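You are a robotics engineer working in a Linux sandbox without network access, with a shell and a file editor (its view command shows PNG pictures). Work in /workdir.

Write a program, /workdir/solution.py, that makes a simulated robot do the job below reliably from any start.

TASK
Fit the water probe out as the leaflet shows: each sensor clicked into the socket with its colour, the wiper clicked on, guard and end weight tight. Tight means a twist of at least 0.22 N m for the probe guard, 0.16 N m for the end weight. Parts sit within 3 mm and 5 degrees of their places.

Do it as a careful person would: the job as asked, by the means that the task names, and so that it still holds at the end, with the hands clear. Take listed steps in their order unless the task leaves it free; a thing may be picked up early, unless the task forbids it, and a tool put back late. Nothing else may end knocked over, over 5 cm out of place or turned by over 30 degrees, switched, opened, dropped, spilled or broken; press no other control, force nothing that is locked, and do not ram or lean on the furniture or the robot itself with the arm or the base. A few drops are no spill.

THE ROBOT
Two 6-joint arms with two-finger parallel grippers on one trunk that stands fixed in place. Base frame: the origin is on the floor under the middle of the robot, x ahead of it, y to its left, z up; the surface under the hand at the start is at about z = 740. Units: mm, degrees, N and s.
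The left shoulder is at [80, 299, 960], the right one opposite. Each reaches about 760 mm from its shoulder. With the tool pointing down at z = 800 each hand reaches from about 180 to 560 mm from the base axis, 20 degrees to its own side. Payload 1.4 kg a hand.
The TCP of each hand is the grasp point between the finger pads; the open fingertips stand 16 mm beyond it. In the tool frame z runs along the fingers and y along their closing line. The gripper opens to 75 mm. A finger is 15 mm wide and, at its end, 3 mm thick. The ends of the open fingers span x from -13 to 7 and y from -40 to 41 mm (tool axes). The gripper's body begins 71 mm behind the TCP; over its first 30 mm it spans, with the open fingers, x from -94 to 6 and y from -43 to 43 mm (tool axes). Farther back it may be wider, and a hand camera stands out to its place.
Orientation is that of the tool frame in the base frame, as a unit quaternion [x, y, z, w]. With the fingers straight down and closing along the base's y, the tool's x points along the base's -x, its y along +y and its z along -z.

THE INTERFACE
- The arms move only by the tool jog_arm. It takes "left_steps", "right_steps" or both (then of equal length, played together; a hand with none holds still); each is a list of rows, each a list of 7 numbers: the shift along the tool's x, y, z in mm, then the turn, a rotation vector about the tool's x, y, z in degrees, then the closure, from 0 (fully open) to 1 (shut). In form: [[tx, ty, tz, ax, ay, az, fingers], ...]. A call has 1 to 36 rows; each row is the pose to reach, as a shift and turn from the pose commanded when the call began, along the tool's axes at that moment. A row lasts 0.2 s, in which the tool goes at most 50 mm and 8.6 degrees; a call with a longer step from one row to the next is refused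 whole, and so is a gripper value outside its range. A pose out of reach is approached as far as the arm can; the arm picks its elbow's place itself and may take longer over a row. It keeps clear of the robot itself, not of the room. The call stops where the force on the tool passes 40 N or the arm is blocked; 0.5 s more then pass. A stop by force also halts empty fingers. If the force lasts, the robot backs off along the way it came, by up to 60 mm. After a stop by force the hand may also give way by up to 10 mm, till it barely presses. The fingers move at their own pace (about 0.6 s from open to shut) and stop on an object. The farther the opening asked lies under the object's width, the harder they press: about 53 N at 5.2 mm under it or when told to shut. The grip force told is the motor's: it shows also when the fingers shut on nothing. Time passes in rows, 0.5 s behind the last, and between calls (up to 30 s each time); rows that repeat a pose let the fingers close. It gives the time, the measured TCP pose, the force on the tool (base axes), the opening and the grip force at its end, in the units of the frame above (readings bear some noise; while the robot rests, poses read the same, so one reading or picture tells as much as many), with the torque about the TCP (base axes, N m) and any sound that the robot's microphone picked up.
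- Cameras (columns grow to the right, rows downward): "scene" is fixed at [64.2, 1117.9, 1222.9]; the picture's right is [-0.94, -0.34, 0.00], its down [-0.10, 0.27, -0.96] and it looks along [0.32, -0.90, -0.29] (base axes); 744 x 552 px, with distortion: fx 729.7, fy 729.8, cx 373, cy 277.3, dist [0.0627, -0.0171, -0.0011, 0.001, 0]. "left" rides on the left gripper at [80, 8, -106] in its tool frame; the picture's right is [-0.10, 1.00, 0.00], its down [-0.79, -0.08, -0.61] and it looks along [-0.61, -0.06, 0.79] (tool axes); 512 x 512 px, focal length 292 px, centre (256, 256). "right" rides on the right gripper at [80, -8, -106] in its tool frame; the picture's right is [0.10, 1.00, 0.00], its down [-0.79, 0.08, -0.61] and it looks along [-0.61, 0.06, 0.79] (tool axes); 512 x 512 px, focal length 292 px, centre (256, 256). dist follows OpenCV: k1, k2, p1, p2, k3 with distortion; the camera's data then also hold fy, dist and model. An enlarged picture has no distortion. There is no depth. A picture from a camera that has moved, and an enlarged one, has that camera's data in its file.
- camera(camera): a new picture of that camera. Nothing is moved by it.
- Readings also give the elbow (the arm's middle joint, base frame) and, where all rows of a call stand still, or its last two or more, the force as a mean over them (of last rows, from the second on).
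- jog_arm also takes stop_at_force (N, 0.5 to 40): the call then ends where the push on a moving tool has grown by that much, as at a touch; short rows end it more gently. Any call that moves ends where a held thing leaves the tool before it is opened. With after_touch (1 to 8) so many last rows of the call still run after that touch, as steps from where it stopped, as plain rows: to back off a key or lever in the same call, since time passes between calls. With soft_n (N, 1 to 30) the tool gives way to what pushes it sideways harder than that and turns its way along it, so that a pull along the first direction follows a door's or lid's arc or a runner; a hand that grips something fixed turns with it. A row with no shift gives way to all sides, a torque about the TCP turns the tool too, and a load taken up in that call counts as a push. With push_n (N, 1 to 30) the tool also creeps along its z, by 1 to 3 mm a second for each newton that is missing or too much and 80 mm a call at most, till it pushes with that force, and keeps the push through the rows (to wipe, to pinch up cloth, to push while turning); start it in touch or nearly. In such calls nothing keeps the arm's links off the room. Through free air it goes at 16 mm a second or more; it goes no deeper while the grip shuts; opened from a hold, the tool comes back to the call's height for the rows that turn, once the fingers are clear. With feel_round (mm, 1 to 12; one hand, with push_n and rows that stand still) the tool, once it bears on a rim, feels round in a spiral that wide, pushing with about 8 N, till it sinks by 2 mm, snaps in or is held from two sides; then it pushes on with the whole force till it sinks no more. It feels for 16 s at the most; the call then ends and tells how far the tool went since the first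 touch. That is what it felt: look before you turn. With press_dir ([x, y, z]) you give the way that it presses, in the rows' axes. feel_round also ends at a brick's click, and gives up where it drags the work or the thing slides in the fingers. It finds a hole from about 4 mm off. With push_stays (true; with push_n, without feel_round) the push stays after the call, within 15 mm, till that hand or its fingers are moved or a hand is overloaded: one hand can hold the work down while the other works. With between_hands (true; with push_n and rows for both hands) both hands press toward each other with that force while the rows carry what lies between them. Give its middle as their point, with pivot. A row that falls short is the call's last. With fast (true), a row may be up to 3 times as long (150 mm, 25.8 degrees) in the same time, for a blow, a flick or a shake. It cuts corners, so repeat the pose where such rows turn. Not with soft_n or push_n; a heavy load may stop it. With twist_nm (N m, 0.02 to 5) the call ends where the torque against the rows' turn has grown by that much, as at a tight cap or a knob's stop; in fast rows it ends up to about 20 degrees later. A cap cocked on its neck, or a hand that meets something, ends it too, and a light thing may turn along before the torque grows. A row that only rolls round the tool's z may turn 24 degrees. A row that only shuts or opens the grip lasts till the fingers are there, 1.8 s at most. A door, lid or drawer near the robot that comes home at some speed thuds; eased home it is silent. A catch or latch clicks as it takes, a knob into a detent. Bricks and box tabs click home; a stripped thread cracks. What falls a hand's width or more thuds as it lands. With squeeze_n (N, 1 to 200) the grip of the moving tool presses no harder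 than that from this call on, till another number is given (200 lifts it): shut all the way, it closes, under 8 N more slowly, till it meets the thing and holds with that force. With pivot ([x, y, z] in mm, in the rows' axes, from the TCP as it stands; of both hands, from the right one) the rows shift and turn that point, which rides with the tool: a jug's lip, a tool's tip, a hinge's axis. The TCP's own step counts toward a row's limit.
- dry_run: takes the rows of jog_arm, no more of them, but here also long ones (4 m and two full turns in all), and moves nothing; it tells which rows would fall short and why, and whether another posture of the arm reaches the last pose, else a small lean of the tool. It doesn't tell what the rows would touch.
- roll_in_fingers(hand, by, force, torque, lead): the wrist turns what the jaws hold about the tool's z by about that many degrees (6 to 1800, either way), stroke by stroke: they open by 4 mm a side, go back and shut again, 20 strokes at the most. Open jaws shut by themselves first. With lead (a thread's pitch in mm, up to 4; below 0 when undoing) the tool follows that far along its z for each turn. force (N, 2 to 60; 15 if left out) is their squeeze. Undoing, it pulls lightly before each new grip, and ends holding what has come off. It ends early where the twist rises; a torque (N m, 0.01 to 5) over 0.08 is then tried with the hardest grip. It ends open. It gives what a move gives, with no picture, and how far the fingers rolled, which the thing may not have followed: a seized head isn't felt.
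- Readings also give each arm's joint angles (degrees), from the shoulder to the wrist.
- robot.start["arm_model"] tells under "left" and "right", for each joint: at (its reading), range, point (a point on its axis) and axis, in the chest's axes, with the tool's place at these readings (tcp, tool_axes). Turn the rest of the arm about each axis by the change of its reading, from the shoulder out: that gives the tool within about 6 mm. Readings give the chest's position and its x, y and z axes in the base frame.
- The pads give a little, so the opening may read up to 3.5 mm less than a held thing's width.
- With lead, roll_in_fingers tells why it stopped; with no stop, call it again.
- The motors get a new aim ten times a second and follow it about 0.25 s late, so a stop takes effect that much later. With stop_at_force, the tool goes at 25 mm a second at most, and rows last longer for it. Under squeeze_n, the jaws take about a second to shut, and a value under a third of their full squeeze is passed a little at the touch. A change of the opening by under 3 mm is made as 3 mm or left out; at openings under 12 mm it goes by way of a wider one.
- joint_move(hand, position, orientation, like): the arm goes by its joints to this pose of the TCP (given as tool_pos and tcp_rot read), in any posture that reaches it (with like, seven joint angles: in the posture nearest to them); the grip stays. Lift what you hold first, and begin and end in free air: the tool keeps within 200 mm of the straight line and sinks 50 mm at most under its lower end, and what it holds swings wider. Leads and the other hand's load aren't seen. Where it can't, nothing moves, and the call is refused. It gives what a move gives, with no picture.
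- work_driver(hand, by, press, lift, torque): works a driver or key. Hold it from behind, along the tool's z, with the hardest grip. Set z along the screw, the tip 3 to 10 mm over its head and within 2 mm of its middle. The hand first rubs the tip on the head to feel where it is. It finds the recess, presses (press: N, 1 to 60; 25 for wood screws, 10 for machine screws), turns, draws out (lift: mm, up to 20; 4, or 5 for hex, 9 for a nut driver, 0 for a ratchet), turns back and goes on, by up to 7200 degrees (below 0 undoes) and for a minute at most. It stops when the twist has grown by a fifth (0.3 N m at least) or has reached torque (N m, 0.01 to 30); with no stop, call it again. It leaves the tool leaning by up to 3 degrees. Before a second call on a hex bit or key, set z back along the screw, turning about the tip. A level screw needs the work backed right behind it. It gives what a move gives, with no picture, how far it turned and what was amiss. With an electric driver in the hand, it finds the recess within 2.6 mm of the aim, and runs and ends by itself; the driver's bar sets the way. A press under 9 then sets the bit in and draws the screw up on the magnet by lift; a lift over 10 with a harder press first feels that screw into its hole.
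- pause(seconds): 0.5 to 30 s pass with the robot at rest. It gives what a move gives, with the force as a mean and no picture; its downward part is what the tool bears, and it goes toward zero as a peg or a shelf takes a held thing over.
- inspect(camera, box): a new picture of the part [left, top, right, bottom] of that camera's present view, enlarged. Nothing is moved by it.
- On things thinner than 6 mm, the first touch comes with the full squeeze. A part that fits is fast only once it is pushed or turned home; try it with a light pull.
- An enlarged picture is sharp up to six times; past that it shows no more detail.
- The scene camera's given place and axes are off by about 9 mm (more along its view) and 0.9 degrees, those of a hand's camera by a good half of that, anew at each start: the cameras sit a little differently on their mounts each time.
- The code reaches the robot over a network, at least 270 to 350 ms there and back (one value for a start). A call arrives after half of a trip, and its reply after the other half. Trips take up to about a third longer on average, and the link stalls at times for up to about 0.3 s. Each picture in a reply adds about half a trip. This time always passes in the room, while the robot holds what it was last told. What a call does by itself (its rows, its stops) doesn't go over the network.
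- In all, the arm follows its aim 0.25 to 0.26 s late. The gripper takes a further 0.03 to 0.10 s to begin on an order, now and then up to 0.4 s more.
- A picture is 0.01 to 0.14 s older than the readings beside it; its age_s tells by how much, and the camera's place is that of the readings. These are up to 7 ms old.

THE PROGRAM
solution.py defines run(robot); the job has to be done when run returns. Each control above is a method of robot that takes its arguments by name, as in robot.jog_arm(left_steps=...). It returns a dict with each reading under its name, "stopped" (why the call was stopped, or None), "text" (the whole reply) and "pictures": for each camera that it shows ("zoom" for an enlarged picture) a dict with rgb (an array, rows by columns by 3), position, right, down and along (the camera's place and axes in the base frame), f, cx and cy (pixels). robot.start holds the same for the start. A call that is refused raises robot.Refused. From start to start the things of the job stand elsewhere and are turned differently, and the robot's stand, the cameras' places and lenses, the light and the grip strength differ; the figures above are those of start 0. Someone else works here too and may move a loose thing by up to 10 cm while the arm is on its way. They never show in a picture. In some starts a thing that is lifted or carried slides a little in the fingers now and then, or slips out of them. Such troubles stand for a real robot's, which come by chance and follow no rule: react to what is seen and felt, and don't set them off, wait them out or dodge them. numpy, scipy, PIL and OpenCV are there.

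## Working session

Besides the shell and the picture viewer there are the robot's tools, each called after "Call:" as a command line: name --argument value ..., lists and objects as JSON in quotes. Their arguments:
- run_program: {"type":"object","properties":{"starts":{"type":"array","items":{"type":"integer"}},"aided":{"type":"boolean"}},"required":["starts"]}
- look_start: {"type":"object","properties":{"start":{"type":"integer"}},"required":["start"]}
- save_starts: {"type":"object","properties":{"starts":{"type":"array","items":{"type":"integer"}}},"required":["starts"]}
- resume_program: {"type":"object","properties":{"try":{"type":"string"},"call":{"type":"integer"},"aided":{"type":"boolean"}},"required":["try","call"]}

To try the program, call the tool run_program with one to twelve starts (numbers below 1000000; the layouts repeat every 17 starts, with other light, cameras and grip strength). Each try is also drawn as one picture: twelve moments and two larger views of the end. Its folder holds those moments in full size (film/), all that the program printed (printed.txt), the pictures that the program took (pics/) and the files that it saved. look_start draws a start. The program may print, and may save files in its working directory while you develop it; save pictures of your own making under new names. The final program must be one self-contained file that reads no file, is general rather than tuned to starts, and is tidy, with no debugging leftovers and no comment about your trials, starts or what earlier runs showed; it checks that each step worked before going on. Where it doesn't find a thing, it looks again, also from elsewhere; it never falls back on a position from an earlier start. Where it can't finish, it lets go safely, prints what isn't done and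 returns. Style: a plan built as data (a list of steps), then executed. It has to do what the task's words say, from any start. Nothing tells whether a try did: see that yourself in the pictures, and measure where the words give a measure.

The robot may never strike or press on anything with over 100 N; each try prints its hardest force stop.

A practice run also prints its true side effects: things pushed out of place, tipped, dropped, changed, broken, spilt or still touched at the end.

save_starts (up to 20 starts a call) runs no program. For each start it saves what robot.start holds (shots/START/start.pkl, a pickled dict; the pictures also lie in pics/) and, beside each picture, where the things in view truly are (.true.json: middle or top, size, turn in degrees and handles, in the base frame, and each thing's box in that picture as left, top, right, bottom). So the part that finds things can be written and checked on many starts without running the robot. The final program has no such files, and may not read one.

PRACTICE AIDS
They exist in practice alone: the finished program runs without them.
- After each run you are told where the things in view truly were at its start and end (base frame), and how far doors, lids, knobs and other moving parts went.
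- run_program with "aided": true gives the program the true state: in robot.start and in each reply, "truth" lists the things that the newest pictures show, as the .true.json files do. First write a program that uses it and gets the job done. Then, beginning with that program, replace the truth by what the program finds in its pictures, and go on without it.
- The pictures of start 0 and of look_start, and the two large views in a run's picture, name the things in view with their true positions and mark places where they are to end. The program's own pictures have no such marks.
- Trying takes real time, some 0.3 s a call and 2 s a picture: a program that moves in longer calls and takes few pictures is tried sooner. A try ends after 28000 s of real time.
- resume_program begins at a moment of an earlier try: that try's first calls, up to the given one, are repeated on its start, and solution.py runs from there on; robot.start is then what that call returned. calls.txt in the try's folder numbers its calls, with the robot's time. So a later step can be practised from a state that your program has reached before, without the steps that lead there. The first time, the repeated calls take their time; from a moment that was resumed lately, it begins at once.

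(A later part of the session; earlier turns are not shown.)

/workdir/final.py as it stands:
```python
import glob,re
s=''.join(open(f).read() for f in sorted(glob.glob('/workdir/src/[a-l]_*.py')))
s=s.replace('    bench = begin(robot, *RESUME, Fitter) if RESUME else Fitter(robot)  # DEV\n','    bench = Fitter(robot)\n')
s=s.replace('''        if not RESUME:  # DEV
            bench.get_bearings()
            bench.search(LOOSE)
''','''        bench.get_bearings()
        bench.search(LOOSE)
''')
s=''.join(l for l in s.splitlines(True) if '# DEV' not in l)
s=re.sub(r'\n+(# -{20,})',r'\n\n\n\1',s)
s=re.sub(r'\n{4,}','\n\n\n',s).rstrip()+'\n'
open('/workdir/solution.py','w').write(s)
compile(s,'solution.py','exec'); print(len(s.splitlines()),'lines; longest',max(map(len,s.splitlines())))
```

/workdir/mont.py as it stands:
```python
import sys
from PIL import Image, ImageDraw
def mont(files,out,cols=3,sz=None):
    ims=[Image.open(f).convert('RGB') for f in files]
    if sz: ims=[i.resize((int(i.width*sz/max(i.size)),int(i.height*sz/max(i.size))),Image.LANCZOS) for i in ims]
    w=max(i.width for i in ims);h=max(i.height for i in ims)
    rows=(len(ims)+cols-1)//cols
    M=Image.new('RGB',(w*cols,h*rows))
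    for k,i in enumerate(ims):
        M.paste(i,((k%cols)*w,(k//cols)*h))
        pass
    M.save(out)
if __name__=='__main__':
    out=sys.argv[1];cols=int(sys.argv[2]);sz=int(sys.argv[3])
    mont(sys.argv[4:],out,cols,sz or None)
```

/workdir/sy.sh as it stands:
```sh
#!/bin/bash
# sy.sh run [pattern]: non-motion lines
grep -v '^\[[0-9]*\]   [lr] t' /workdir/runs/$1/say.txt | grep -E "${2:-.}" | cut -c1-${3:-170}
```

Call:
run_program --starts '[197,198,199,200,201,202,203,214,218,231,235,248]' --aided true

```text
start 197: the program ran to its end; ended at 1170 s after 693 calls; force stops 0; side effects: none; picture: runs/079_start197/film.png
truly, at the start (base frame, mm): bumper ring middle [528.0, 7.0, 745.0], turned 142.0 degrees; green oxygen sensor middle [302.0, 602.0, 783.0], turned -67.0 degrees; blue acidity sensor middle [316.0, 569.0, 783.0], turned -67.0 degrees; yellow turbidity sensor middle [330.0, 536.0, 783.0], turned -67.0 degrees; red conductivity sensor middle [344.0, 502.0, 783.0], turned -67.0 degrees; wiper shaft middle [357.0, 469.0, 795.0], turned -67.0 degrees; wiper brush middle [376.0, 426.0, 780.0], turned -67.0 degrees; probe guard middle [556.0, 227.0, 769.0], turned -156.0 degrees; end weight middle [512.0, 433.0, 750.0], turned -138.0 degrees; sensor holder middle [338.0, 515.0, 765.0], turned -67.0 degrees
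truly, at the end (base frame, mm): bumper ring middle [425.0, 297.0, 830.0], turned 173.0 degrees; green oxygen sensor middle [441.0, 297.0, 877.0], turned -122.0 degrees; blue acidity sensor middle [408.0, 297.0, 877.0], turned -122.0 degrees; yellow turbidity sensor middle [424.0, 314.0, 877.0], turned -137.0 degrees; red conductivity sensor middle [424.0, 280.0, 877.0], turned -79.0 degrees; wiper shaft middle [424.0, 297.0, 889.0], turned -143.0 degrees; wiper brush middle [429.0, 292.0, 931.0], turned -45.0 degrees; probe guard middle [424.0, 297.0, 902.0], turned 115.0 degrees; end weight middle [424.0, 297.0, 971.0], turned -162.0 degrees; sensor holder middle [338.0, 516.0, 765.0], turned -67.0 degrees
The probe guard is tight at 0.73 N m.
The end weight is tight at 0.52 N m.
The probe is fitted out.

start 198: the program ran to its end; ended at 1400 s after 828 calls; force stops 0; side effects: none; picture: runs/079_start198/film.png
truly, at the start (base frame, mm): bumper ring middle [686.0, -13.0, 745.0], turned 112.0 degrees; green oxygen sensor middle [550.0, 301.0, 783.0], turned -123.0 degrees; blue acidity sensor middle [530.0, 270.0, 783.0], turned -123.0 degrees; yellow turbidity sensor middle [510.0, 240.0, 783.0], turned -123.0 degrees; red conductivity sensor middle [491.0, 210.0, 783.0], turned -123.0 degrees; wiper shaft middle [471.0, 180.0, 795.0], turned -123.0 degrees; wiper brush middle [445.0, 141.0, 780.0], turned -123.0 degrees; probe guard middle [526.0, -207.0, 769.0], turned 173.0 degrees; end weight middle [421.0, -316.0, 750.0], turned -10.0 degrees; silicone bung middle [520.0, 515.0, 753.0], turned -90.0 degrees; filter funnel middle [590.0, 575.0, 779.0], turned -90.0 degrees; funnel lid middle [585.0, 455.0, 753.0], turned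 -90.0 degrees
truly, at the end (base frame, mm): bumper ring middle [560.0, -40.0, 830.0], turned 93.0 degrees; green oxygen sensor middle [572.0, -52.0, 877.0], turned -152.0 degrees; blue acidity sensor middle [548.0, -28.0, 877.0], turned -163.0 degrees; yellow turbidity sensor middle [572.0, -28.0, 877.0], turned -179.0 degrees; red conductivity sensor middle [548.0, -52.0, 877.0], turned -123.0 degrees; wiper shaft middle [560.0, -40.0, 889.0], turned -132.0 degrees; wiper brush middle [560.0, -47.0, 931.0], turned -89.0 degrees; probe guard middle [560.0, -40.0, 902.0], turned 127.0 degrees; end weight middle [560.0, -40.0, 971.0], turned 15.0 degrees
Trying again: the bumper ring sits too deep in the fingers.
Trying again: the wiper shaft slipped out of the fingers.
Trying again: the probe guard is not where it was.
The probe guard is tight at 0.64 N m.
The end weight is tight at 0.36 N m.
The probe is fitted out.

start 199: the program ran to its end; ended at 1054 s after 616 calls; force stops 0; side effects: none; picture: runs/079_start199/film.png
truly, at the start (base frame, mm): bumper ring middle [451.0, -437.0, 745.0], turned -137.0 degrees; green oxygen sensor middle [459.0, 266.0, 783.0], turned -92.0 degrees; blue acidity sensor middle [458.0, 230.0, 783.0], turned -92.0 degrees; yellow turbidity sensor middle [457.0, 194.0, 783.0], turned -92.0 degrees; red conductivity sensor middle [455.0, 158.0, 783.0], turned -92.0 degrees; wiper shaft middle [454.0, 122.0, 795.0], turned -92.0 degrees; wiper brush middle [452.0, 75.0, 780.0], turned -92.0 degrees; probe guard middle [602.0, -227.0, 769.0], turned 50.0 degrees; end weight middle [447.0, -314.0, 750.0], turned -51.0 degrees; silicone bung middle [520.0, 515.0, 753.0], turned -90.0 degrees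; funnel lid middle [585.0, 455.0, 753.0], turned -90.0 degrees; sensor holder middle [456.0, 172.0, 765.0], turned -92.0 degrees; filter funnel middle [590.0, 575.0, 779.0], turned -90.0 degrees; suction flask middle [555.0, 697.0, 795.0], turned -90.0 degrees
truly, at the end (base frame, mm): bumper ring middle [560.0, -41.0, 830.0], turned -95.0 degrees; green oxygen sensor middle [572.0, -52.0, 877.0], turned -119.0 degrees; blue acidity sensor middle [548.0, -29.0, 877.0], turned -121.0 degrees; yellow turbidity sensor middle [572.0, -29.0, 877.0], turned -145.0 degrees; red conductivity sensor middle [548.0, -52.0, 877.0], turned -93.0 degrees; wiper shaft middle [560.0, -40.0, 889.0], turned -135.0 degrees; wiper brush middle [560.0, -47.0, 931.0], turned -89.0 degrees; probe guard middle [560.0, -40.0, 902.0], turned -94.0 degrees; end weight middle [560.0, -40.0, 971.0], turned -30.0 degrees
The probe guard is tight at 0.47 N m.
The end weight is tight at 0.40 N m.
The probe is fitted out.

start 200: the program ran to its end; ended at 1090 s after 655 calls; force stops 0; side effects: none; picture: runs/079_start200/film.png
truly, at the start (base frame, mm): bumper ring middle [342.0, 104.0, 745.0], turned -58.0 degrees; green oxygen sensor middle [490.0, 345.0, 783.0], turned -86.0 degrees; blue acidity sensor middle [492.0, 309.0, 783.0], turned -86.0 degrees; yellow turbidity sensor middle [495.0, 273.0, 783.0], turned -86.0 degrees; red conductivity sensor middle [497.0, 237.0, 783.0], turned -86.0 degrees; wiper shaft middle [500.0, 201.0, 795.0], turned -86.0 degrees; wiper brush middle [503.0, 155.0, 780.0], turned -86.0 degrees; probe guard middle [601.0, -195.0, 769.0], turned 76.0 degrees; end weight middle [623.0, -9.0, 750.0], turned -38.0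 degrees; sensor holder middle [496.0, 251.0, 765.0], turned -86.0 degrees
truly, at the end (base frame, mm): bumper ring middle [510.0, 60.0, 830.0], turned -74.0 degrees; green oxygen sensor middle [522.0, 48.0, 877.0], turned -121.0 degrees; blue acidity sensor middle [498.0, 71.0, 877.0], turned -122.0 degrees; yellow turbidity sensor middle [522.0, 71.0, 877.0], turned -155.0 degrees; red conductivity sensor middle [498.0, 48.0, 877.0], turned -95.0 degrees; wiper shaft middle [510.0, 60.0, 889.0], turned -75.0 degrees; wiper brush middle [510.0, 53.0, 931.0], turned -90.0 degrees; probe guard middle [510.0, 60.0, 902.0], turned -169.0 degrees; end weight middle [510.0, 60.0, 971.0], turned -24.0 degrees
Trying again: the wiper brush is not where it was.
The probe guard is tight at 0.65 N m.
The end weight is tight at 0.40 N m.
The probe is fitted out.

start 201: the program ran to its end; ended at 1144 s after 717 calls; force stops 1, the hardest at 41 N; side effects: none; picture: runs/079_start201/film.png
truly, at the start (base frame, mm): bumper ring middle [624.0, 99.0, 745.0], turned -109.0 degrees; green oxygen sensor middle [327.0, 582.0, 783.0], turned -45.0 degrees; blue acidity sensor middle [353.0, 556.0, 783.0], turned -45.0 degrees; yellow turbidity sensor middle [378.0, 531.0, 783.0], turned -45.0 degrees; red conductivity sensor middle [404.0, 505.0, 783.0], turned -45.0 degrees; wiper shaft middle [429.0, 480.0, 795.0], turned -45.0 degrees; wiper brush middle [462.0, 447.0, 780.0], turned -45.0 degrees; probe guard middle [568.0, 272.0, 769.0], turned 107.0 degrees; end weight middle [318.0, 211.0, 750.0], turned 52.0 degrees; sensor holder middle [394.0, 515.0, 765.0], turned -45.0 degrees; probe leaflet middle [626.0, 589.0, 873.0], turned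 -34.0 degrees
truly, at the end (base frame, mm): bumper ring middle [425.0, 368.0, 830.0], turned -75.0 degrees; green oxygen sensor middle [441.0, 368.0, 877.0], turned -79.0 degrees; blue acidity sensor middle [408.0, 368.0, 877.0], turned -77.0 degrees; yellow turbidity sensor middle [424.0, 384.0, 877.0], turned -103.0 degrees; red conductivity sensor middle [424.0, 351.0, 877.0], turned -49.0 degrees; wiper shaft middle [424.0, 368.0, 889.0], turned -31.0 degrees; wiper brush middle [429.0, 363.0, 931.0], turned -45.0 degrees; probe guard middle [424.0, 368.0, 902.0], turned 150.0 degrees; end weight middle [424.0, 368.0, 971.0], turned 140.0 degrees; sensor holder middle [394.0, 515.0, 765.0], turned -45.0 degrees; funnel lid middle [92.0, 735.0, 753.0], turned -45.0 degrees
Trying again: the blue sensor has not clicked in.
The probe guard is tight at 0.51 N m.
The end weight is tight at 0.47 N m.
The probe is fitted out.

start 202: the program ran to its end; ended at 1229 s after 728 calls; force stops 0; side effects: none; picture: runs/079_start202/film.png
truly, at the start (base frame, mm): bumper ring middle [580.0, -181.0, 745.0], turned -71.0 degrees; green oxygen sensor middle [436.0, 372.0, 783.0], turned -59.0 degrees; blue acidity sensor middle [455.0, 341.0, 783.0], turned -59.0 degrees; yellow turbidity sensor middle [474.0, 310.0, 783.0], turned -59.0 degrees; red conductivity sensor middle [493.0, 279.0, 783.0], turned -59.0 degrees; wiper shaft middle [511.0, 249.0, 795.0], turned -59.0 degrees; wiper brush middle [536.0, 209.0, 780.0], turned -59.0 degrees; probe guard middle [611.0, -53.0, 769.0], turned 21.0 degrees; end weight middle [371.0, -285.0, 750.0], turned -47.0 degrees; sensor holder middle [485.0, 291.0, 765.0], turned -59.0 degrees
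truly, at the end (base frame, mm): bumper ring middle [560.0, 60.0, 830.0], turned -50.0 degrees; green oxygen sensor middle [572.0, 48.0, 877.0], turned -95.0 degrees; blue acidity sensor middle [548.0, 71.0, 877.0], turned -110.0 degrees; yellow turbidity sensor middle [572.0, 71.0, 877.0], turned -140.0 degrees; red conductivity sensor middle [548.0, 48.0, 877.0], turned -69.0 degrees; wiper shaft middle [560.0, 60.0, 889.0], turned -45.0 degrees; wiper brush middle [560.0, 53.0, 931.0], turned -90.0 degrees; probe guard middle [560.0, 60.0, 902.0], turned -121.0 degrees; end weight middle [560.0, 60.0, 971.0], turned -12.0 degrees
Trying again: the probe guard is not where it was.
The probe guard is tight at 0.98 N m.
The end weight is tight at 0.71 N m.
The probe is fitted out.

start 203: the program ran to its end; ended at 1017 s after 583 calls; force stops 0; side effects: none; picture: runs/079_start203/film.png
truly, at the start (base frame, mm): bumper ring middle [603.0, -249.0, 745.0], turned 18.0 degrees; green oxygen sensor middle [437.0, 287.0, 783.0], turned -82.0 degrees; blue acidity sensor middle [442.0, 251.0, 783.0], turned -82.0 degrees; yellow turbidity sensor middle [447.0, 215.0, 783.0], turned -82.0 degrees; red conductivity sensor middle [451.0, 180.0, 783.0], turned -82.0 degrees; wiper shaft middle [456.0, 144.0, 795.0], turned -82.0 degrees; wiper brush middle [462.0, 98.0, 780.0], turned -82.0 degrees; probe guard middle [424.0, -241.0, 769.0], turned 57.0 degrees; end weight middle [527.0, -431.0, 750.0], turned -124.0 degrees; silicone bung middle [520.0, 515.0, 753.0], turned -90.0 degrees; sensor holder middle [450.0, 194.0, 765.0], turned -82.0 degrees; funnel lid middle [585.0, 455.0, 753.0], turned -90.0 degrees; filter funnel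 middle [590.0, 575.0, 779.0], turned -90.0 degrees; suction flask middle [555.0, 697.0, 795.0], turned -90.0 degrees
truly, at the end (base frame, mm): bumper ring middle [560.0, -41.0, 830.0], turned 42.0 degrees; green oxygen sensor middle [572.0, -52.0, 877.0], turned -117.0 degrees; blue acidity sensor middle [548.0, -29.0, 877.0], turned -120.0 degrees; yellow turbidity sensor middle [572.0, -29.0, 877.0], turned -145.0 degrees; red conductivity sensor middle [548.0, -52.0, 877.0], turned -91.0 degrees; wiper shaft middle [560.0, -40.0, 889.0], turned -134.0 degrees; wiper brush middle [560.0, -47.0, 931.0], turned -89.0 degrees; probe guard middle [560.0, -40.0, 902.0], turned -168.0 degrees; end weight middle [560.0, -40.0, 971.0], turned -79.0 degrees
The probe guard is tight at 0.74 N m.
The end weight is tight at 0.42 N m.
The probe is fitted out.

start 214: the program ran to its end; ended at 1565 s after 898 calls; force stops 0; side effects: none; picture: runs/079_start214/film.png
truly, at the start (base frame, mm): bumper ring middle [528.0, 7.0, 745.0], turned 142.0 degrees; green oxygen sensor middle [302.0, 602.0, 783.0], turned -67.0 degrees; blue acidity sensor middle [316.0, 569.0, 783.0], turned -67.0 degrees; yellow turbidity sensor middle [330.0, 536.0, 783.0], turned -67.0 degrees; red conductivity sensor middle [344.0, 502.0, 783.0], turned -67.0 degrees; wiper shaft middle [357.0, 469.0, 795.0], turned -67.0 degrees; wiper brush middle [376.0, 426.0, 780.0], turned -67.0 degrees; probe guard middle [556.0, 227.0, 769.0], turned -156.0 degrees; end weight middle [512.0, 433.0, 750.0], turned -138.0 degrees; funnel lid middle [92.0, 665.0, 753.0], turned -45.0 degrees; sensor holder middle [338.0, 515.0, 765.0], turned -67.0 degrees; filter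 funnel middle [11.0, 753.0, 779.0], turned -45.0 degrees; suction flask middle [-101.0, 815.0, 795.0], turned -45.0 degrees
truly, at the end (base frame, mm): bumper ring middle [424.0, 298.0, 830.0], turned 172.0 degrees; green oxygen sensor middle [441.0, 297.0, 877.0], turned -123.0 degrees; blue acidity sensor middle [408.0, 297.0, 877.0], turned -123.0 degrees; yellow turbidity sensor middle [424.0, 314.0, 877.0], turned -135.0 degrees; red conductivity sensor middle [424.0, 280.0, 877.0], turned -77.0 degrees; wiper shaft middle [424.0, 297.0, 889.0], turned -142.0 degrees; wiper brush middle [429.0, 292.0, 931.0], turned -47.0 degrees; probe guard middle [424.0, 297.0, 902.0], turned -78.0 degrees; end weight middle [424.0, 297.0, 971.0], turned -108.0 degrees; sensor holder middle [338.0, 515.0, 765.0], turned -67.0 degrees; funnel lid middle [92.0, 665.0, 753.0], turned -45.0 degrees
Trying again: the probe guard has slid in the fingers.
Trying again: the probe guard slipped out of the fingers.
The probe guard is tight at 0.57 N m.
Trying again: the end weight is not where it was.
The end weight is tight at 0.55 N m.
The probe is fitted out.

start 218: the program ran to its end; ended at 1021 s after 643 calls; force stops 0; side effects: none; picture: runs/079_start218/film.png
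truly, at the start (base frame, mm): bumper ring middle [624.0, 99.0, 745.0], turned -109.0 degrees; green oxygen sensor middle [327.0, 582.0, 783.0], turned -45.0 degrees; blue acidity sensor middle [353.0, 556.0, 783.0], turned -45.0 degrees; yellow turbidity sensor middle [378.0, 531.0, 783.0], turned -45.0 degrees; red conductivity sensor middle [404.0, 505.0, 783.0], turned -45.0 degrees; wiper shaft middle [429.0, 480.0, 795.0], turned -45.0 degrees; wiper brush middle [462.0, 447.0, 780.0], turned -45.0 degrees; probe guard middle [568.0, 272.0, 769.0], turned 107.0 degrees; end weight middle [318.0, 211.0, 750.0], turned 52.0 degrees; sensor holder middle [394.0, 515.0, 765.0], turned -45.0 degrees; probe leaflet middle [626.0, 589.0, 873.0], turned -34.0 degrees
truly, at the end (base frame, mm): bumper ring middle [424.0, 367.0, 830.0], turned -79.0 degrees; green oxygen sensor middle [441.0, 368.0, 877.0], turned -80.0 degrees; blue acidity sensor middle [408.0, 368.0, 877.0], turned -84.0 degrees; yellow turbidity sensor middle [424.0, 384.0, 877.0], turned -104.0 degrees; red conductivity sensor middle [424.0, 351.0, 877.0], turned -50.0 degrees; wiper shaft middle [424.0, 368.0, 889.0], turned -28.0 degrees; wiper brush middle [429.0, 363.0, 931.0], turned -43.0 degrees; probe guard middle [424.0, 368.0, 902.0], turned 157.0 degrees; end weight middle [424.0, 368.0, 971.0], turned 141.0 degrees; sensor holder middle [394.0, 515.0, 765.0], turned -45.0 degrees; funnel lid middle [92.0, 735.0, 753.0], turned -45.0 degrees
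The probe guard is tight at 0.43 N m.
The end weight is tight at 0.70 N m.
The probe is fitted out.

start 231: the program ran to its end; ended at 1078 s after 648 calls; force stops 0; side effects: none; picture: runs/079_start231/film.png
truly, at the start (base frame, mm): bumper ring middle [528.0, 7.0, 745.0], turned 142.0 degrees; green oxygen sensor middle [302.0, 602.0, 783.0], turned -67.0 degrees; blue acidity sensor middle [316.0, 569.0, 783.0], turned -67.0 degrees; yellow turbidity sensor middle [330.0, 536.0, 783.0], turned -67.0 degrees; red conductivity sensor middle [344.0, 502.0, 783.0], turned -67.0 degrees; wiper shaft middle [357.0, 469.0, 795.0], turned -67.0 degrees; wiper brush middle [376.0, 426.0, 780.0], turned -67.0 degrees; probe guard middle [556.0, 227.0, 769.0], turned -156.0 degrees; end weight middle [512.0, 433.0, 750.0], turned -138.0 degrees; sensor holder middle [338.0, 515.0, 765.0], turned -67.0 degrees
truly, at the end (base frame, mm): bumper ring middle [424.0, 297.0, 830.0], turned 165.0 degrees; green oxygen sensor middle [441.0, 297.0, 877.0], turned -122.0 degrees; blue acidity sensor middle [408.0, 297.0, 877.0], turned -123.0 degrees; yellow turbidity sensor middle [424.0, 314.0, 877.0], turned -135.0 degrees; red conductivity sensor middle [424.0, 280.0, 877.0], turned -82.0 degrees; wiper shaft middle [424.0, 297.0, 889.0], turned -142.0 degrees; wiper brush middle [429.0, 292.0, 931.0], turned -46.0 degrees; probe guard middle [424.0, 297.0, 902.0], turned 151.0 degrees; end weight middle [424.0, 297.0, 971.0], turned -166.0 degrees; sensor holder middle [338.0, 516.0, 765.0], turned -67.0 degrees; funnel lid middle [92.0, 665.0, 753.0], turned -45.0 degrees
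The probe guard is tight at 0.43 N m.
The end weight is tight at 0.65 N m.
The probe is fitted out.

start 235: the program ran to its end; ended at 1109 s after 675 calls; force stops 0; side effects: none; picture: runs/079_start235/film.png
truly, at the start (base frame, mm): bumper ring middle [624.0, 99.0, 745.0], turned -109.0 degrees; green oxygen sensor middle [327.0, 582.0, 783.0], turned -45.0 degrees; blue acidity sensor middle [353.0, 556.0, 783.0], turned -45.0 degrees; yellow turbidity sensor middle [378.0, 531.0, 783.0], turned -45.0 degrees; red conductivity sensor middle [404.0, 505.0, 783.0], turned -45.0 degrees; wiper shaft middle [429.0, 480.0, 795.0], turned -45.0 degrees; wiper brush middle [462.0, 447.0, 780.0], turned -45.0 degrees; probe guard middle [568.0, 272.0, 769.0], turned 107.0 degrees; end weight middle [318.0, 211.0, 750.0], turned 52.0 degrees; sensor holder middle [394.0, 515.0, 765.0], turned -45.0 degrees; probe leaflet middle [626.0, 589.0, 873.0], turned -34.0 degrees; funnel lid middle [92.0, 735.0, 753.0], turned -45.0 degrees
truly, at the end (base frame, mm): bumper ring middle [424.0, 368.0, 830.0], turned -70.0 degrees; green oxygen sensor middle [441.0, 368.0, 877.0], turned -81.0 degrees; blue acidity sensor middle [408.0, 368.0, 877.0], turned -83.0 degrees; yellow turbidity sensor middle [424.0, 384.0, 877.0], turned -104.0 degrees; red conductivity sensor middle [424.0, 351.0, 877.0], turned -50.0 degrees; wiper shaft middle [424.0, 368.0, 889.0], turned -31.0 degrees; wiper brush middle [429.0, 363.0, 931.0], turned -46.0 degrees; probe guard middle [424.0, 368.0, 902.0], turned 130.0 degrees; end weight middle [424.0, 368.0, 971.0], turned 133.0 degrees; sensor holder middle [394.0, 515.0, 765.0], turned -45.0 degrees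; funnel lid middle [92.0, 735.0, 753.0], turned -45.0 degrees
The probe guard is tight at 0.44 N m.
The end weight is tight at 0.57 N m.
The probe is fitted out.

start 248: the program ran to its end; ended at 1063 s after 633 calls; force stops 0; side effects: none; picture: runs/079_start248/film.png
truly, at the start (base frame, mm): bumper ring middle [528.0, 7.0, 745.0], turned 142.0 degrees; green oxygen sensor middle [302.0, 602.0, 783.0], turned -67.0 degrees; blue acidity sensor middle [316.0, 569.0, 783.0], turned -67.0 degrees; yellow turbidity sensor middle [330.0, 536.0, 783.0], turned -67.0 degrees; red conductivity sensor middle [344.0, 502.0, 783.0], turned -67.0 degrees; wiper shaft middle [357.0, 469.0, 795.0], turned -67.0 degrees; wiper brush middle [376.0, 426.0, 780.0], turned -67.0 degrees; probe guard middle [556.0, 227.0, 769.0], turned -156.0 degrees; end weight middle [512.0, 433.0, 750.0], turned -138.0 degrees; sensor holder middle [338.0, 515.0, 765.0], turned -67.0 degrees; probe leaflet middle [700.0, 493.0, 873.0], turned -46.0 degrees
truly, at the end (base frame, mm): bumper ring middle [424.0, 296.0, 830.0], turned 171.0 degrees; green oxygen sensor middle [441.0, 297.0, 877.0], turned -122.0 degrees; blue acidity sensor middle [408.0, 297.0, 877.0], turned -122.0 degrees; yellow turbidity sensor middle [424.0, 314.0, 877.0], turned -135.0 degrees; red conductivity sensor middle [424.0, 280.0, 877.0], turned -79.0 degrees; wiper shaft middle [424.0, 297.0, 889.0], turned -139.0 degrees; wiper brush middle [429.0, 292.0, 931.0], turned -45.0 degrees; probe guard middle [424.0, 297.0, 902.0], turned 136.0 degrees; end weight middle [424.0, 297.0, 971.0], turned -158.0 degrees; sensor holder middle [338.0, 515.0, 765.0], turned -67.0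 degrees
The probe guard is tight at 0.53 N m.
The end weight is tight at 0.59 N m.
The probe is fitted out.
```

```bash
cd /workdir && ./sy.sh 079_start198 'stroke|twist' 120 | tail -16; for r in 198 200 202 214 201; do echo == $r; ./sy.sh 079_start$r 'TROUBLE|STEP|\] look ' 170 | grep -B2 -A3 TROUBLE; done
```

```text
[711] twist 0.87
[712] twist 0.91
[748] stroke 55.4 -1 0.11 False ('T', 560, -40, 965, -140, 0)
[756] stroke 55.4 0 0.21 False ('T', 560, -40, 965, 110, 0)
[764] stroke 55.1 0 0.11 False ('T', 560, -40, 964, 0, 0)
[772] stroke 54.9 0 0.17 False ('T', 560, -40, 963, -109, 0)
[780] stroke 54.6 0 0.15 False ('T', 560, -40, 963, 142, 0)
[788] stroke 54.9 0 0.16 False ('T', 560, -40, 962, 31, 0)
[795] stroke 55.1 0 0.15 False ('T', 560, -40, 962, -79, 0)
[802] stroke 55.4 0 0.08 False ('T', 560, -40, 961, 171, 0)
[809] stroke 55.4 0 0.2 False ('T', 560, -40, 960, 61, 0)
[817] stroke 55.4 63 -0.27 True ('T', 560, -40, 960, 16, 0)
[818] twist 0.46
[819] twist 0.3
[820] twist 0.36
[821] twist 0.7
== 198
[55] look bumper ring 1.0 [687.25 -14.92 740.49] [ 5.66 -0.71  0.49] [ 0.03 -0.05 -0.  ] ('T', 686, -13, 740, 112, 0)
[57] look bumper ring 1.0 [686.82 -14.15 740.25] [-0.43  0.77 -0.24] [-0.    0.03  0.  ] ('T', 686, -13, 740, 112, 0)
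[78] TROUBLE the bumper ring sits too deep in the fingers ('T', 674, 8, 733, 86, 72)
[78] STEP bumper ring 41 139.8
[80] look bumper ring 0.99 [690.05 -10.56 742.61] [3.23 3.59 2.35] [-0.24 -0.17  0.  ] ('T', 687, -10, 740, 112, 0)
[82] look bumper ring 0.99 [689.16  -9.73 740.97] [-0.9   0.82 -1.63] [ 0.14 -0.02  0.01] ('T', 687, -10, 740, 112, 0)
--
[263] look wiper shaft 0.96 [472.67 184.46 739.54] [ 1.65  5.97 -4.46] [-0.48  0.68  0.01] ('T', 471, 180, 744, -123, 0)
[265] look wiper shaft 0.95 [473.19 183.44 744.16] [ 0.51 -1.02  4.62] [ 0.69 -0.53 -0.11] ('T', 471, 180, 744, -123, 0)
[273] TROUBLE the wiper shaft slipped out of the fingers ('T', 473, 176, 743, -78, 8)
[273] STEP wiper shaft 68 415.3
[302] look wiper shaft 0.96 [471.08 185.49 743.45] [-7.86 12.7  -0.01] [ 5.52  4.85 -0.22] ('T', 473, 176, 743, -78, 8)
[304] look wiper shaft 0.96 [472.96 182.98 746.06] [ 1.88 -2.51  2.62] [ 0.63 -0.61 -3.18] ('T', 473, 176, 743, -78, 8)
--
[399] STEP probe guard 124 623.0
[434] look probe guard 0.21 [ 603.41 -198.31  769.3 ] [11.41 17.19  0.3 ] [-0.02 -0.17 -1.44] ('T', 465, -175, 732, -98, 90)
[434] TROUBLE the probe guard is not where it was ('T', 465, -175, 732, -98, 90)
[434] STEP probe guard 129 674.0
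[555] look probe guard 0.98 [ 530.41 -186.78  768.2 ] [ 0.57 -1.71 -0.8 ] [0.06 0.14 0.09] ('T', 465, -175, 732, -98, 90)
[557] look probe guard 0.92 [ 530.75 -188.82  768.09] [ 0.34 -2.04 -0.11] [ 0.    0.03 -0.29] ('T', 465, -175, 732, -98, 90)
== 200
[316] STEP wiper brush 71 462.4
[318] look wiper brush 0 [504.35 161.16 766.  ] [0. 0. 0.] [0. 0. 0.] ('T', 503, 155, 766, -86, 1)
[318] TROUBLE the wiper brush is not where it was ('T', 503, 155, 766, -86, 1)
[318] STEP wiper brush 71 466.0
[388] look wiper brush 0.97 [509.11 162.59 766.11] [5.01 1.08 0.11] [-0.51  0.    1.32] ('T', 503, 155, 766, -86, 1)
[390] look wiper brush 0.97 [509.05 162.91 765.59] [-0.06  0.33 -0.52] [-0.07  0.08 -0.19] ('T', 503, 155, 766, -86, 1)
== 202
[341] STEP probe guard 73 509.4
[377] look probe guard 0.41 [663.09 -36.21 760.32] [114.99  41.64  -8.68] [  -4.62   -1.83 -178.79] ('T', 547, -81, 738, 112, 90)
[377] TROUBLE the probe guard is not where it was ('T', 547, -81, 738, 112, 90)
[377] STEP probe guard 79 567.1
[456] look probe guard 0.89 [ 485.39 -108.94  768.74] [ 1.66  1.21 -0.26] [-0.05  0.12 -0.07] ('T', 547, -81, 738, 112, 90)
[458] look probe guard 0.88 [ 486.22 -109.36  768.25] [ 0.83 -0.42 -0.49] [ 0.04 -0.1  -0.17] ('T', 547, -81, 738, 112, 90)
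== 214
[381] look probe guard 0.81 [610.48 263.25 770.38] [0.82 0.78 1.38] [ 0.   -0.01  0.1 ] ('T', 556, 227, 740, -156, 90)
[383] look probe guard 0.73 [610.01 264.07 771.12] [-0.48  0.82  0.74] [ 0.06 -0.14  0.18] ('T', 556, 227, 740, -156, 90)
[391] TROUBLE the probe guard has slid in the fingers ('T', 554, 228, 773, 109, 90)
[391] STEP probe guard 79 573.2
[442] look probe guard 0.92 [614.02 266.74 770.85] [ 3.94  2.83 -0.08] [ 0.09 -0.45  0.06] ('T', 558, 233, 737, 114, 90)
[444] look probe guard 0.93 [613.93 269.09 771.19] [-0.09  2.35  0.34] [-0.01  0.03  0.3 ] ('T', 558, 233, 737, 114, 90)
[448] TROUBLE the probe guard slipped out of the fingers ('T', 569, 252, 729, 115, 90)
[448] STEP probe guard 86 661.3
[531] look probe guard 0.84 [624.49 288.56 769.7 ] [0.46 3.44 0.7 ] [ 0.14 -0.3   0.32] ('T', 569, 252, 729, 115, 90)
[533] look probe guard 0.89 [624.52 288.94 769.78] [0.04 0.38 0.08] [ 0.07 -0.15  0.03] ('T', 569, 252, 729, 115, 90)
--
[717] STEP end weight 161 1168.7
[720] look end weight 0 [505.24 441.29 740.  ] [0. 0. 0.] [0. 0. 0.] ('T', 551, 358, 740, -138, 0)
[720] TROUBLE the end weight is not where it was ('T', 551, 358, 740, -138, 0)
[720] STEP end weight 162 1179.0
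[792] look end weight 0.88 [550.26 354.14 740.69] [-2.35 -1.03  0.69] [0.13 0.31 0.  ] ('T', 557, 346, 740, -138, 0)
[794] look end weight 0.89 [550.68 355.06 740.83] [0.43 0.92 0.15] [-0.25 -0.31  0.02] ('T', 557, 346, 740, -138, 0)
== 201
[213] look blue sensor 1.0 [355.84 560.65 744.11] [2.09 4.31 0.11] [-0.27  1.07  0.01] ('T', 353, 556, 744, -45, 0)
[215] look blue sensor 1.0 [356.02 560.42 743.42] [ 0.19 -0.23 -0.69] [-0.24  0.15  0.11] ('T', 353, 556, 744, -45, 0)
[252] TROUBLE the blue sensor has not clicked in ('T', 410, 368, 841, -80, 5)
[252] STEP blue sensor 68 368.8
[286] STEP wiper shaft 72 411.6
[288] look wiper shaft 0.98 [435.26 484.68 741.86] [ 4.33  4.05 -2.14] [ 0.22  0.15 -0.  ] ('T', 429, 480, 744, -45, 0)
```

```bash
cd /workdir && python3 mont.py tmp/m.png 2 500 runs/079_start200/dbg/0318_look_brush.jpg runs/079_start200/dbg/0388_look_brush.jpg; ./sy.sh 079_start200 'brush' 170 | head -30
```

```text
[38] confirm wiper brush 0.78 [512. 161. 779.] -1 ('T', 503, 155, 766, -86, 1)
[316] CHECKPOINT 316 wiper brush
[316] STEP wiper brush 71 462.4
[316] choice wiper brush left 2 16 False
[318] look wiper brush 0 [504.35 161.16 766.  ] [0. 0. 0.] [0. 0. 0.] ('T', 503, 155, 766, -86, 1)
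[318] TROUBLE the wiper brush is not where it was ('T', 503, 155, 766, -86, 1)
[318] CHECKPOINT 318 wiper brush
[318] STEP wiper brush 71 466.0
[323] confirm wiper brush 0.88 [506. 154. 779.] -1 ('T', 503, 155, 766, -86, 1)
[324] confirm wiper brush 0.7 [511. 165. 778.] -2 ('T', 503, 155, 766, -86, 1)
[386] choice wiper brush left 9 24 False
[388] look wiper brush 0.97 [509.11 162.59 766.11] [5.01 1.08 0.11] [-0.51  0.    1.32] ('T', 503, 155, 766, -86, 1)
[390] look wiper brush 0.97 [509.05 162.91 765.59] [-0.06  0.33 -0.52] [-0.07  0.08 -0.19] ('T', 503, 155, 766, -86, 1)
[395] load wiper brush 1.0 [-0.16  0.13 -0.34] [-0.21 -0.05  0.22] 123
[397] probe wiper brush 0.91 [0.98 2.29 0.17] [ 0.15 -0.51  0.29]
[397] load wiper brush 0.97 [-0.24 -0.34  0.92] [ 0.47  1.76 -0.15] 120
[399] probe wiper brush 0.89 [ 0.03 -0.16  0.14] [ 0.11 -0.57  0.06]
[399] load wiper brush 0.97 [-0.22 -0.09  0.55] [-0.95  1.17 -0.59] 120
[401] probe wiper brush 0.88 [ 0.45 -0.58  0.22] [ 0.07 -0.64 -0.11]
[401] load wiper brush 0.99 [-0.38 -0.12  0.48] [-0.54 -0.35 -0.23] 121
[405] probe wiper brush 0.89 [ 0.73  0.83 -0.06] [ 0.18 -0.55 -0.02]
[405] load wiper brush 0.98 [-0.15 -0.02  0.22] [-0.03 -0.02  0.13] 121
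[406] probe wiper brush 0.89 [0.72 0.8  0.05] [ 0.18 -0.62 -0.02]
[408] probe wiper brush 0.89 [-0.76 -0.82 -0.76] [-0.01 -0.08 -0.16]
[410] probe wiper brush 0.89 [ 0.22  0.41 -0.1 ] [ 0.09 -0.54 -0.02]
[410] load wiper brush 1.0 [-0.05  0.    0.02] [-0.31  0.02 -0.16] 120
[411] probe wiper brush 0.88 [ 0.2   0.41 -0.1 ] [ 0.09 -0.57 -0.05]
[413] probe wiper brush 0.89 [-0.22 -0.2  -0.72] [-0.01 -0.04 -0.12]
[415] probe wiper brush 0.9 [-0.53 -0.07 -1.11] [ 0.12  0.01 -0.12]
[417] probe wiper brush 0.89 [-0.43  1.37 -0.79] [ 0.18  0.08 -0.07]
```

View /workdir/tmp/m.png

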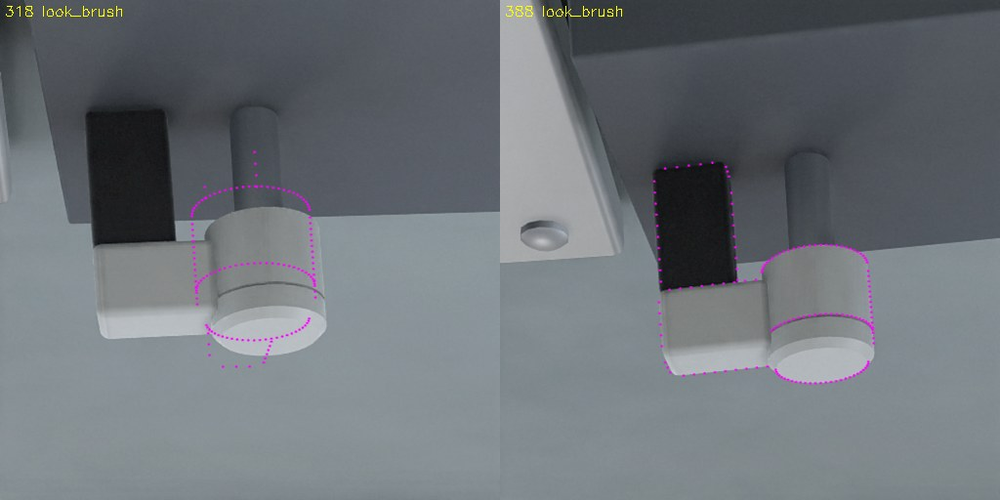

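```bash
cd /workdir && python3 final.py && python3 lint.py && cp solution.py final_v3.py && diff final_v2.py final_v3.py; tail -52 solution.py
```

```text
2137 lines; longest 120
unused def run
2029c2029,2030
<         """Turns the part stroke by stroke till it is down on its seat and tight."""
---
>         """Turns the part stroke by stroke till it is down on its seat and tight.
>         If it is tight but seems to stand a little high, further strokes make sure that it goes no deeper."""
2038c2039
<         twist = 0
---
>         twist = tight_strokes = 0
2042c2043,2044
<             if twist and height < 1.2:
---
>             tight_strokes = tight_strokes + 1 if twist else 0
>             if twist and height < 0.8 + 0.4 * min(tight_strokes, 3):
        for _ in range(3):
            with contextlib.suppress(Trouble):
                self.get_free(afresh=True)
        for hand in self.hands:
            with contextlib.suppress(Trouble):
                self.drive(hand, lookout(hand, 50))


# ------------------------------------------------------------------ the job

ATTEMPTS = 6
Step = collections.namedtuple("Step", "part action")


def make_plan(probe):
    """The leaflet's steps, for the probe at this pose. Far sockets are filled before near ones."""
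    sensors = sorted(SENSORS, key=lambda name: -norm((probe @ KINDS[name].seat)[:3, 3] - arm_base(1)))
    return [Step(RING, Fitter.slip_on),
            *(Step(sensor, Fitter.click_in) for sensor in sensors),
            Step(SHAFT, Fitter.click_in),
            Step(BRUSH, Fitter.click_in),
            Step(GUARD, Fitter.screw_on),
            Step(WEIGHT, Fitter.screw_on)]


def carry_out(bench, step):
    """Does one step of the plan, taking it up again from where things stand if its checks fail."""
    for attempt in range(1, ATTEMPTS + 1):
        try:
            bench.get_free(afresh=attempt == 4)
            if step.part not in bench.things and all(hand.load != step.part for hand in bench.hands):
                bench.find_again(step.part)
            step.action(bench, step.part)
            return bench.tick_off(step.part)
        except Trouble as trouble:
            if attempt == ATTEMPTS:
                raise
            print(f"Trying again: {trouble}.")


def run(robot):
    bench = Fitter(robot)
    try:
        bench.get_bearings()
        bench.search(LOOSE)
        for step in make_plan(bench.things[PROBE].pose):
            carry_out(bench, step)
    except Exception as trouble:
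        print(f"Stopped: {trouble}.")
    bench.stand_back()
    left = [name for name in PARTS if name not in bench.fitted]
    print(f"Not done: {', '.join(left)}." if left else "The probe is fitted out.")
```

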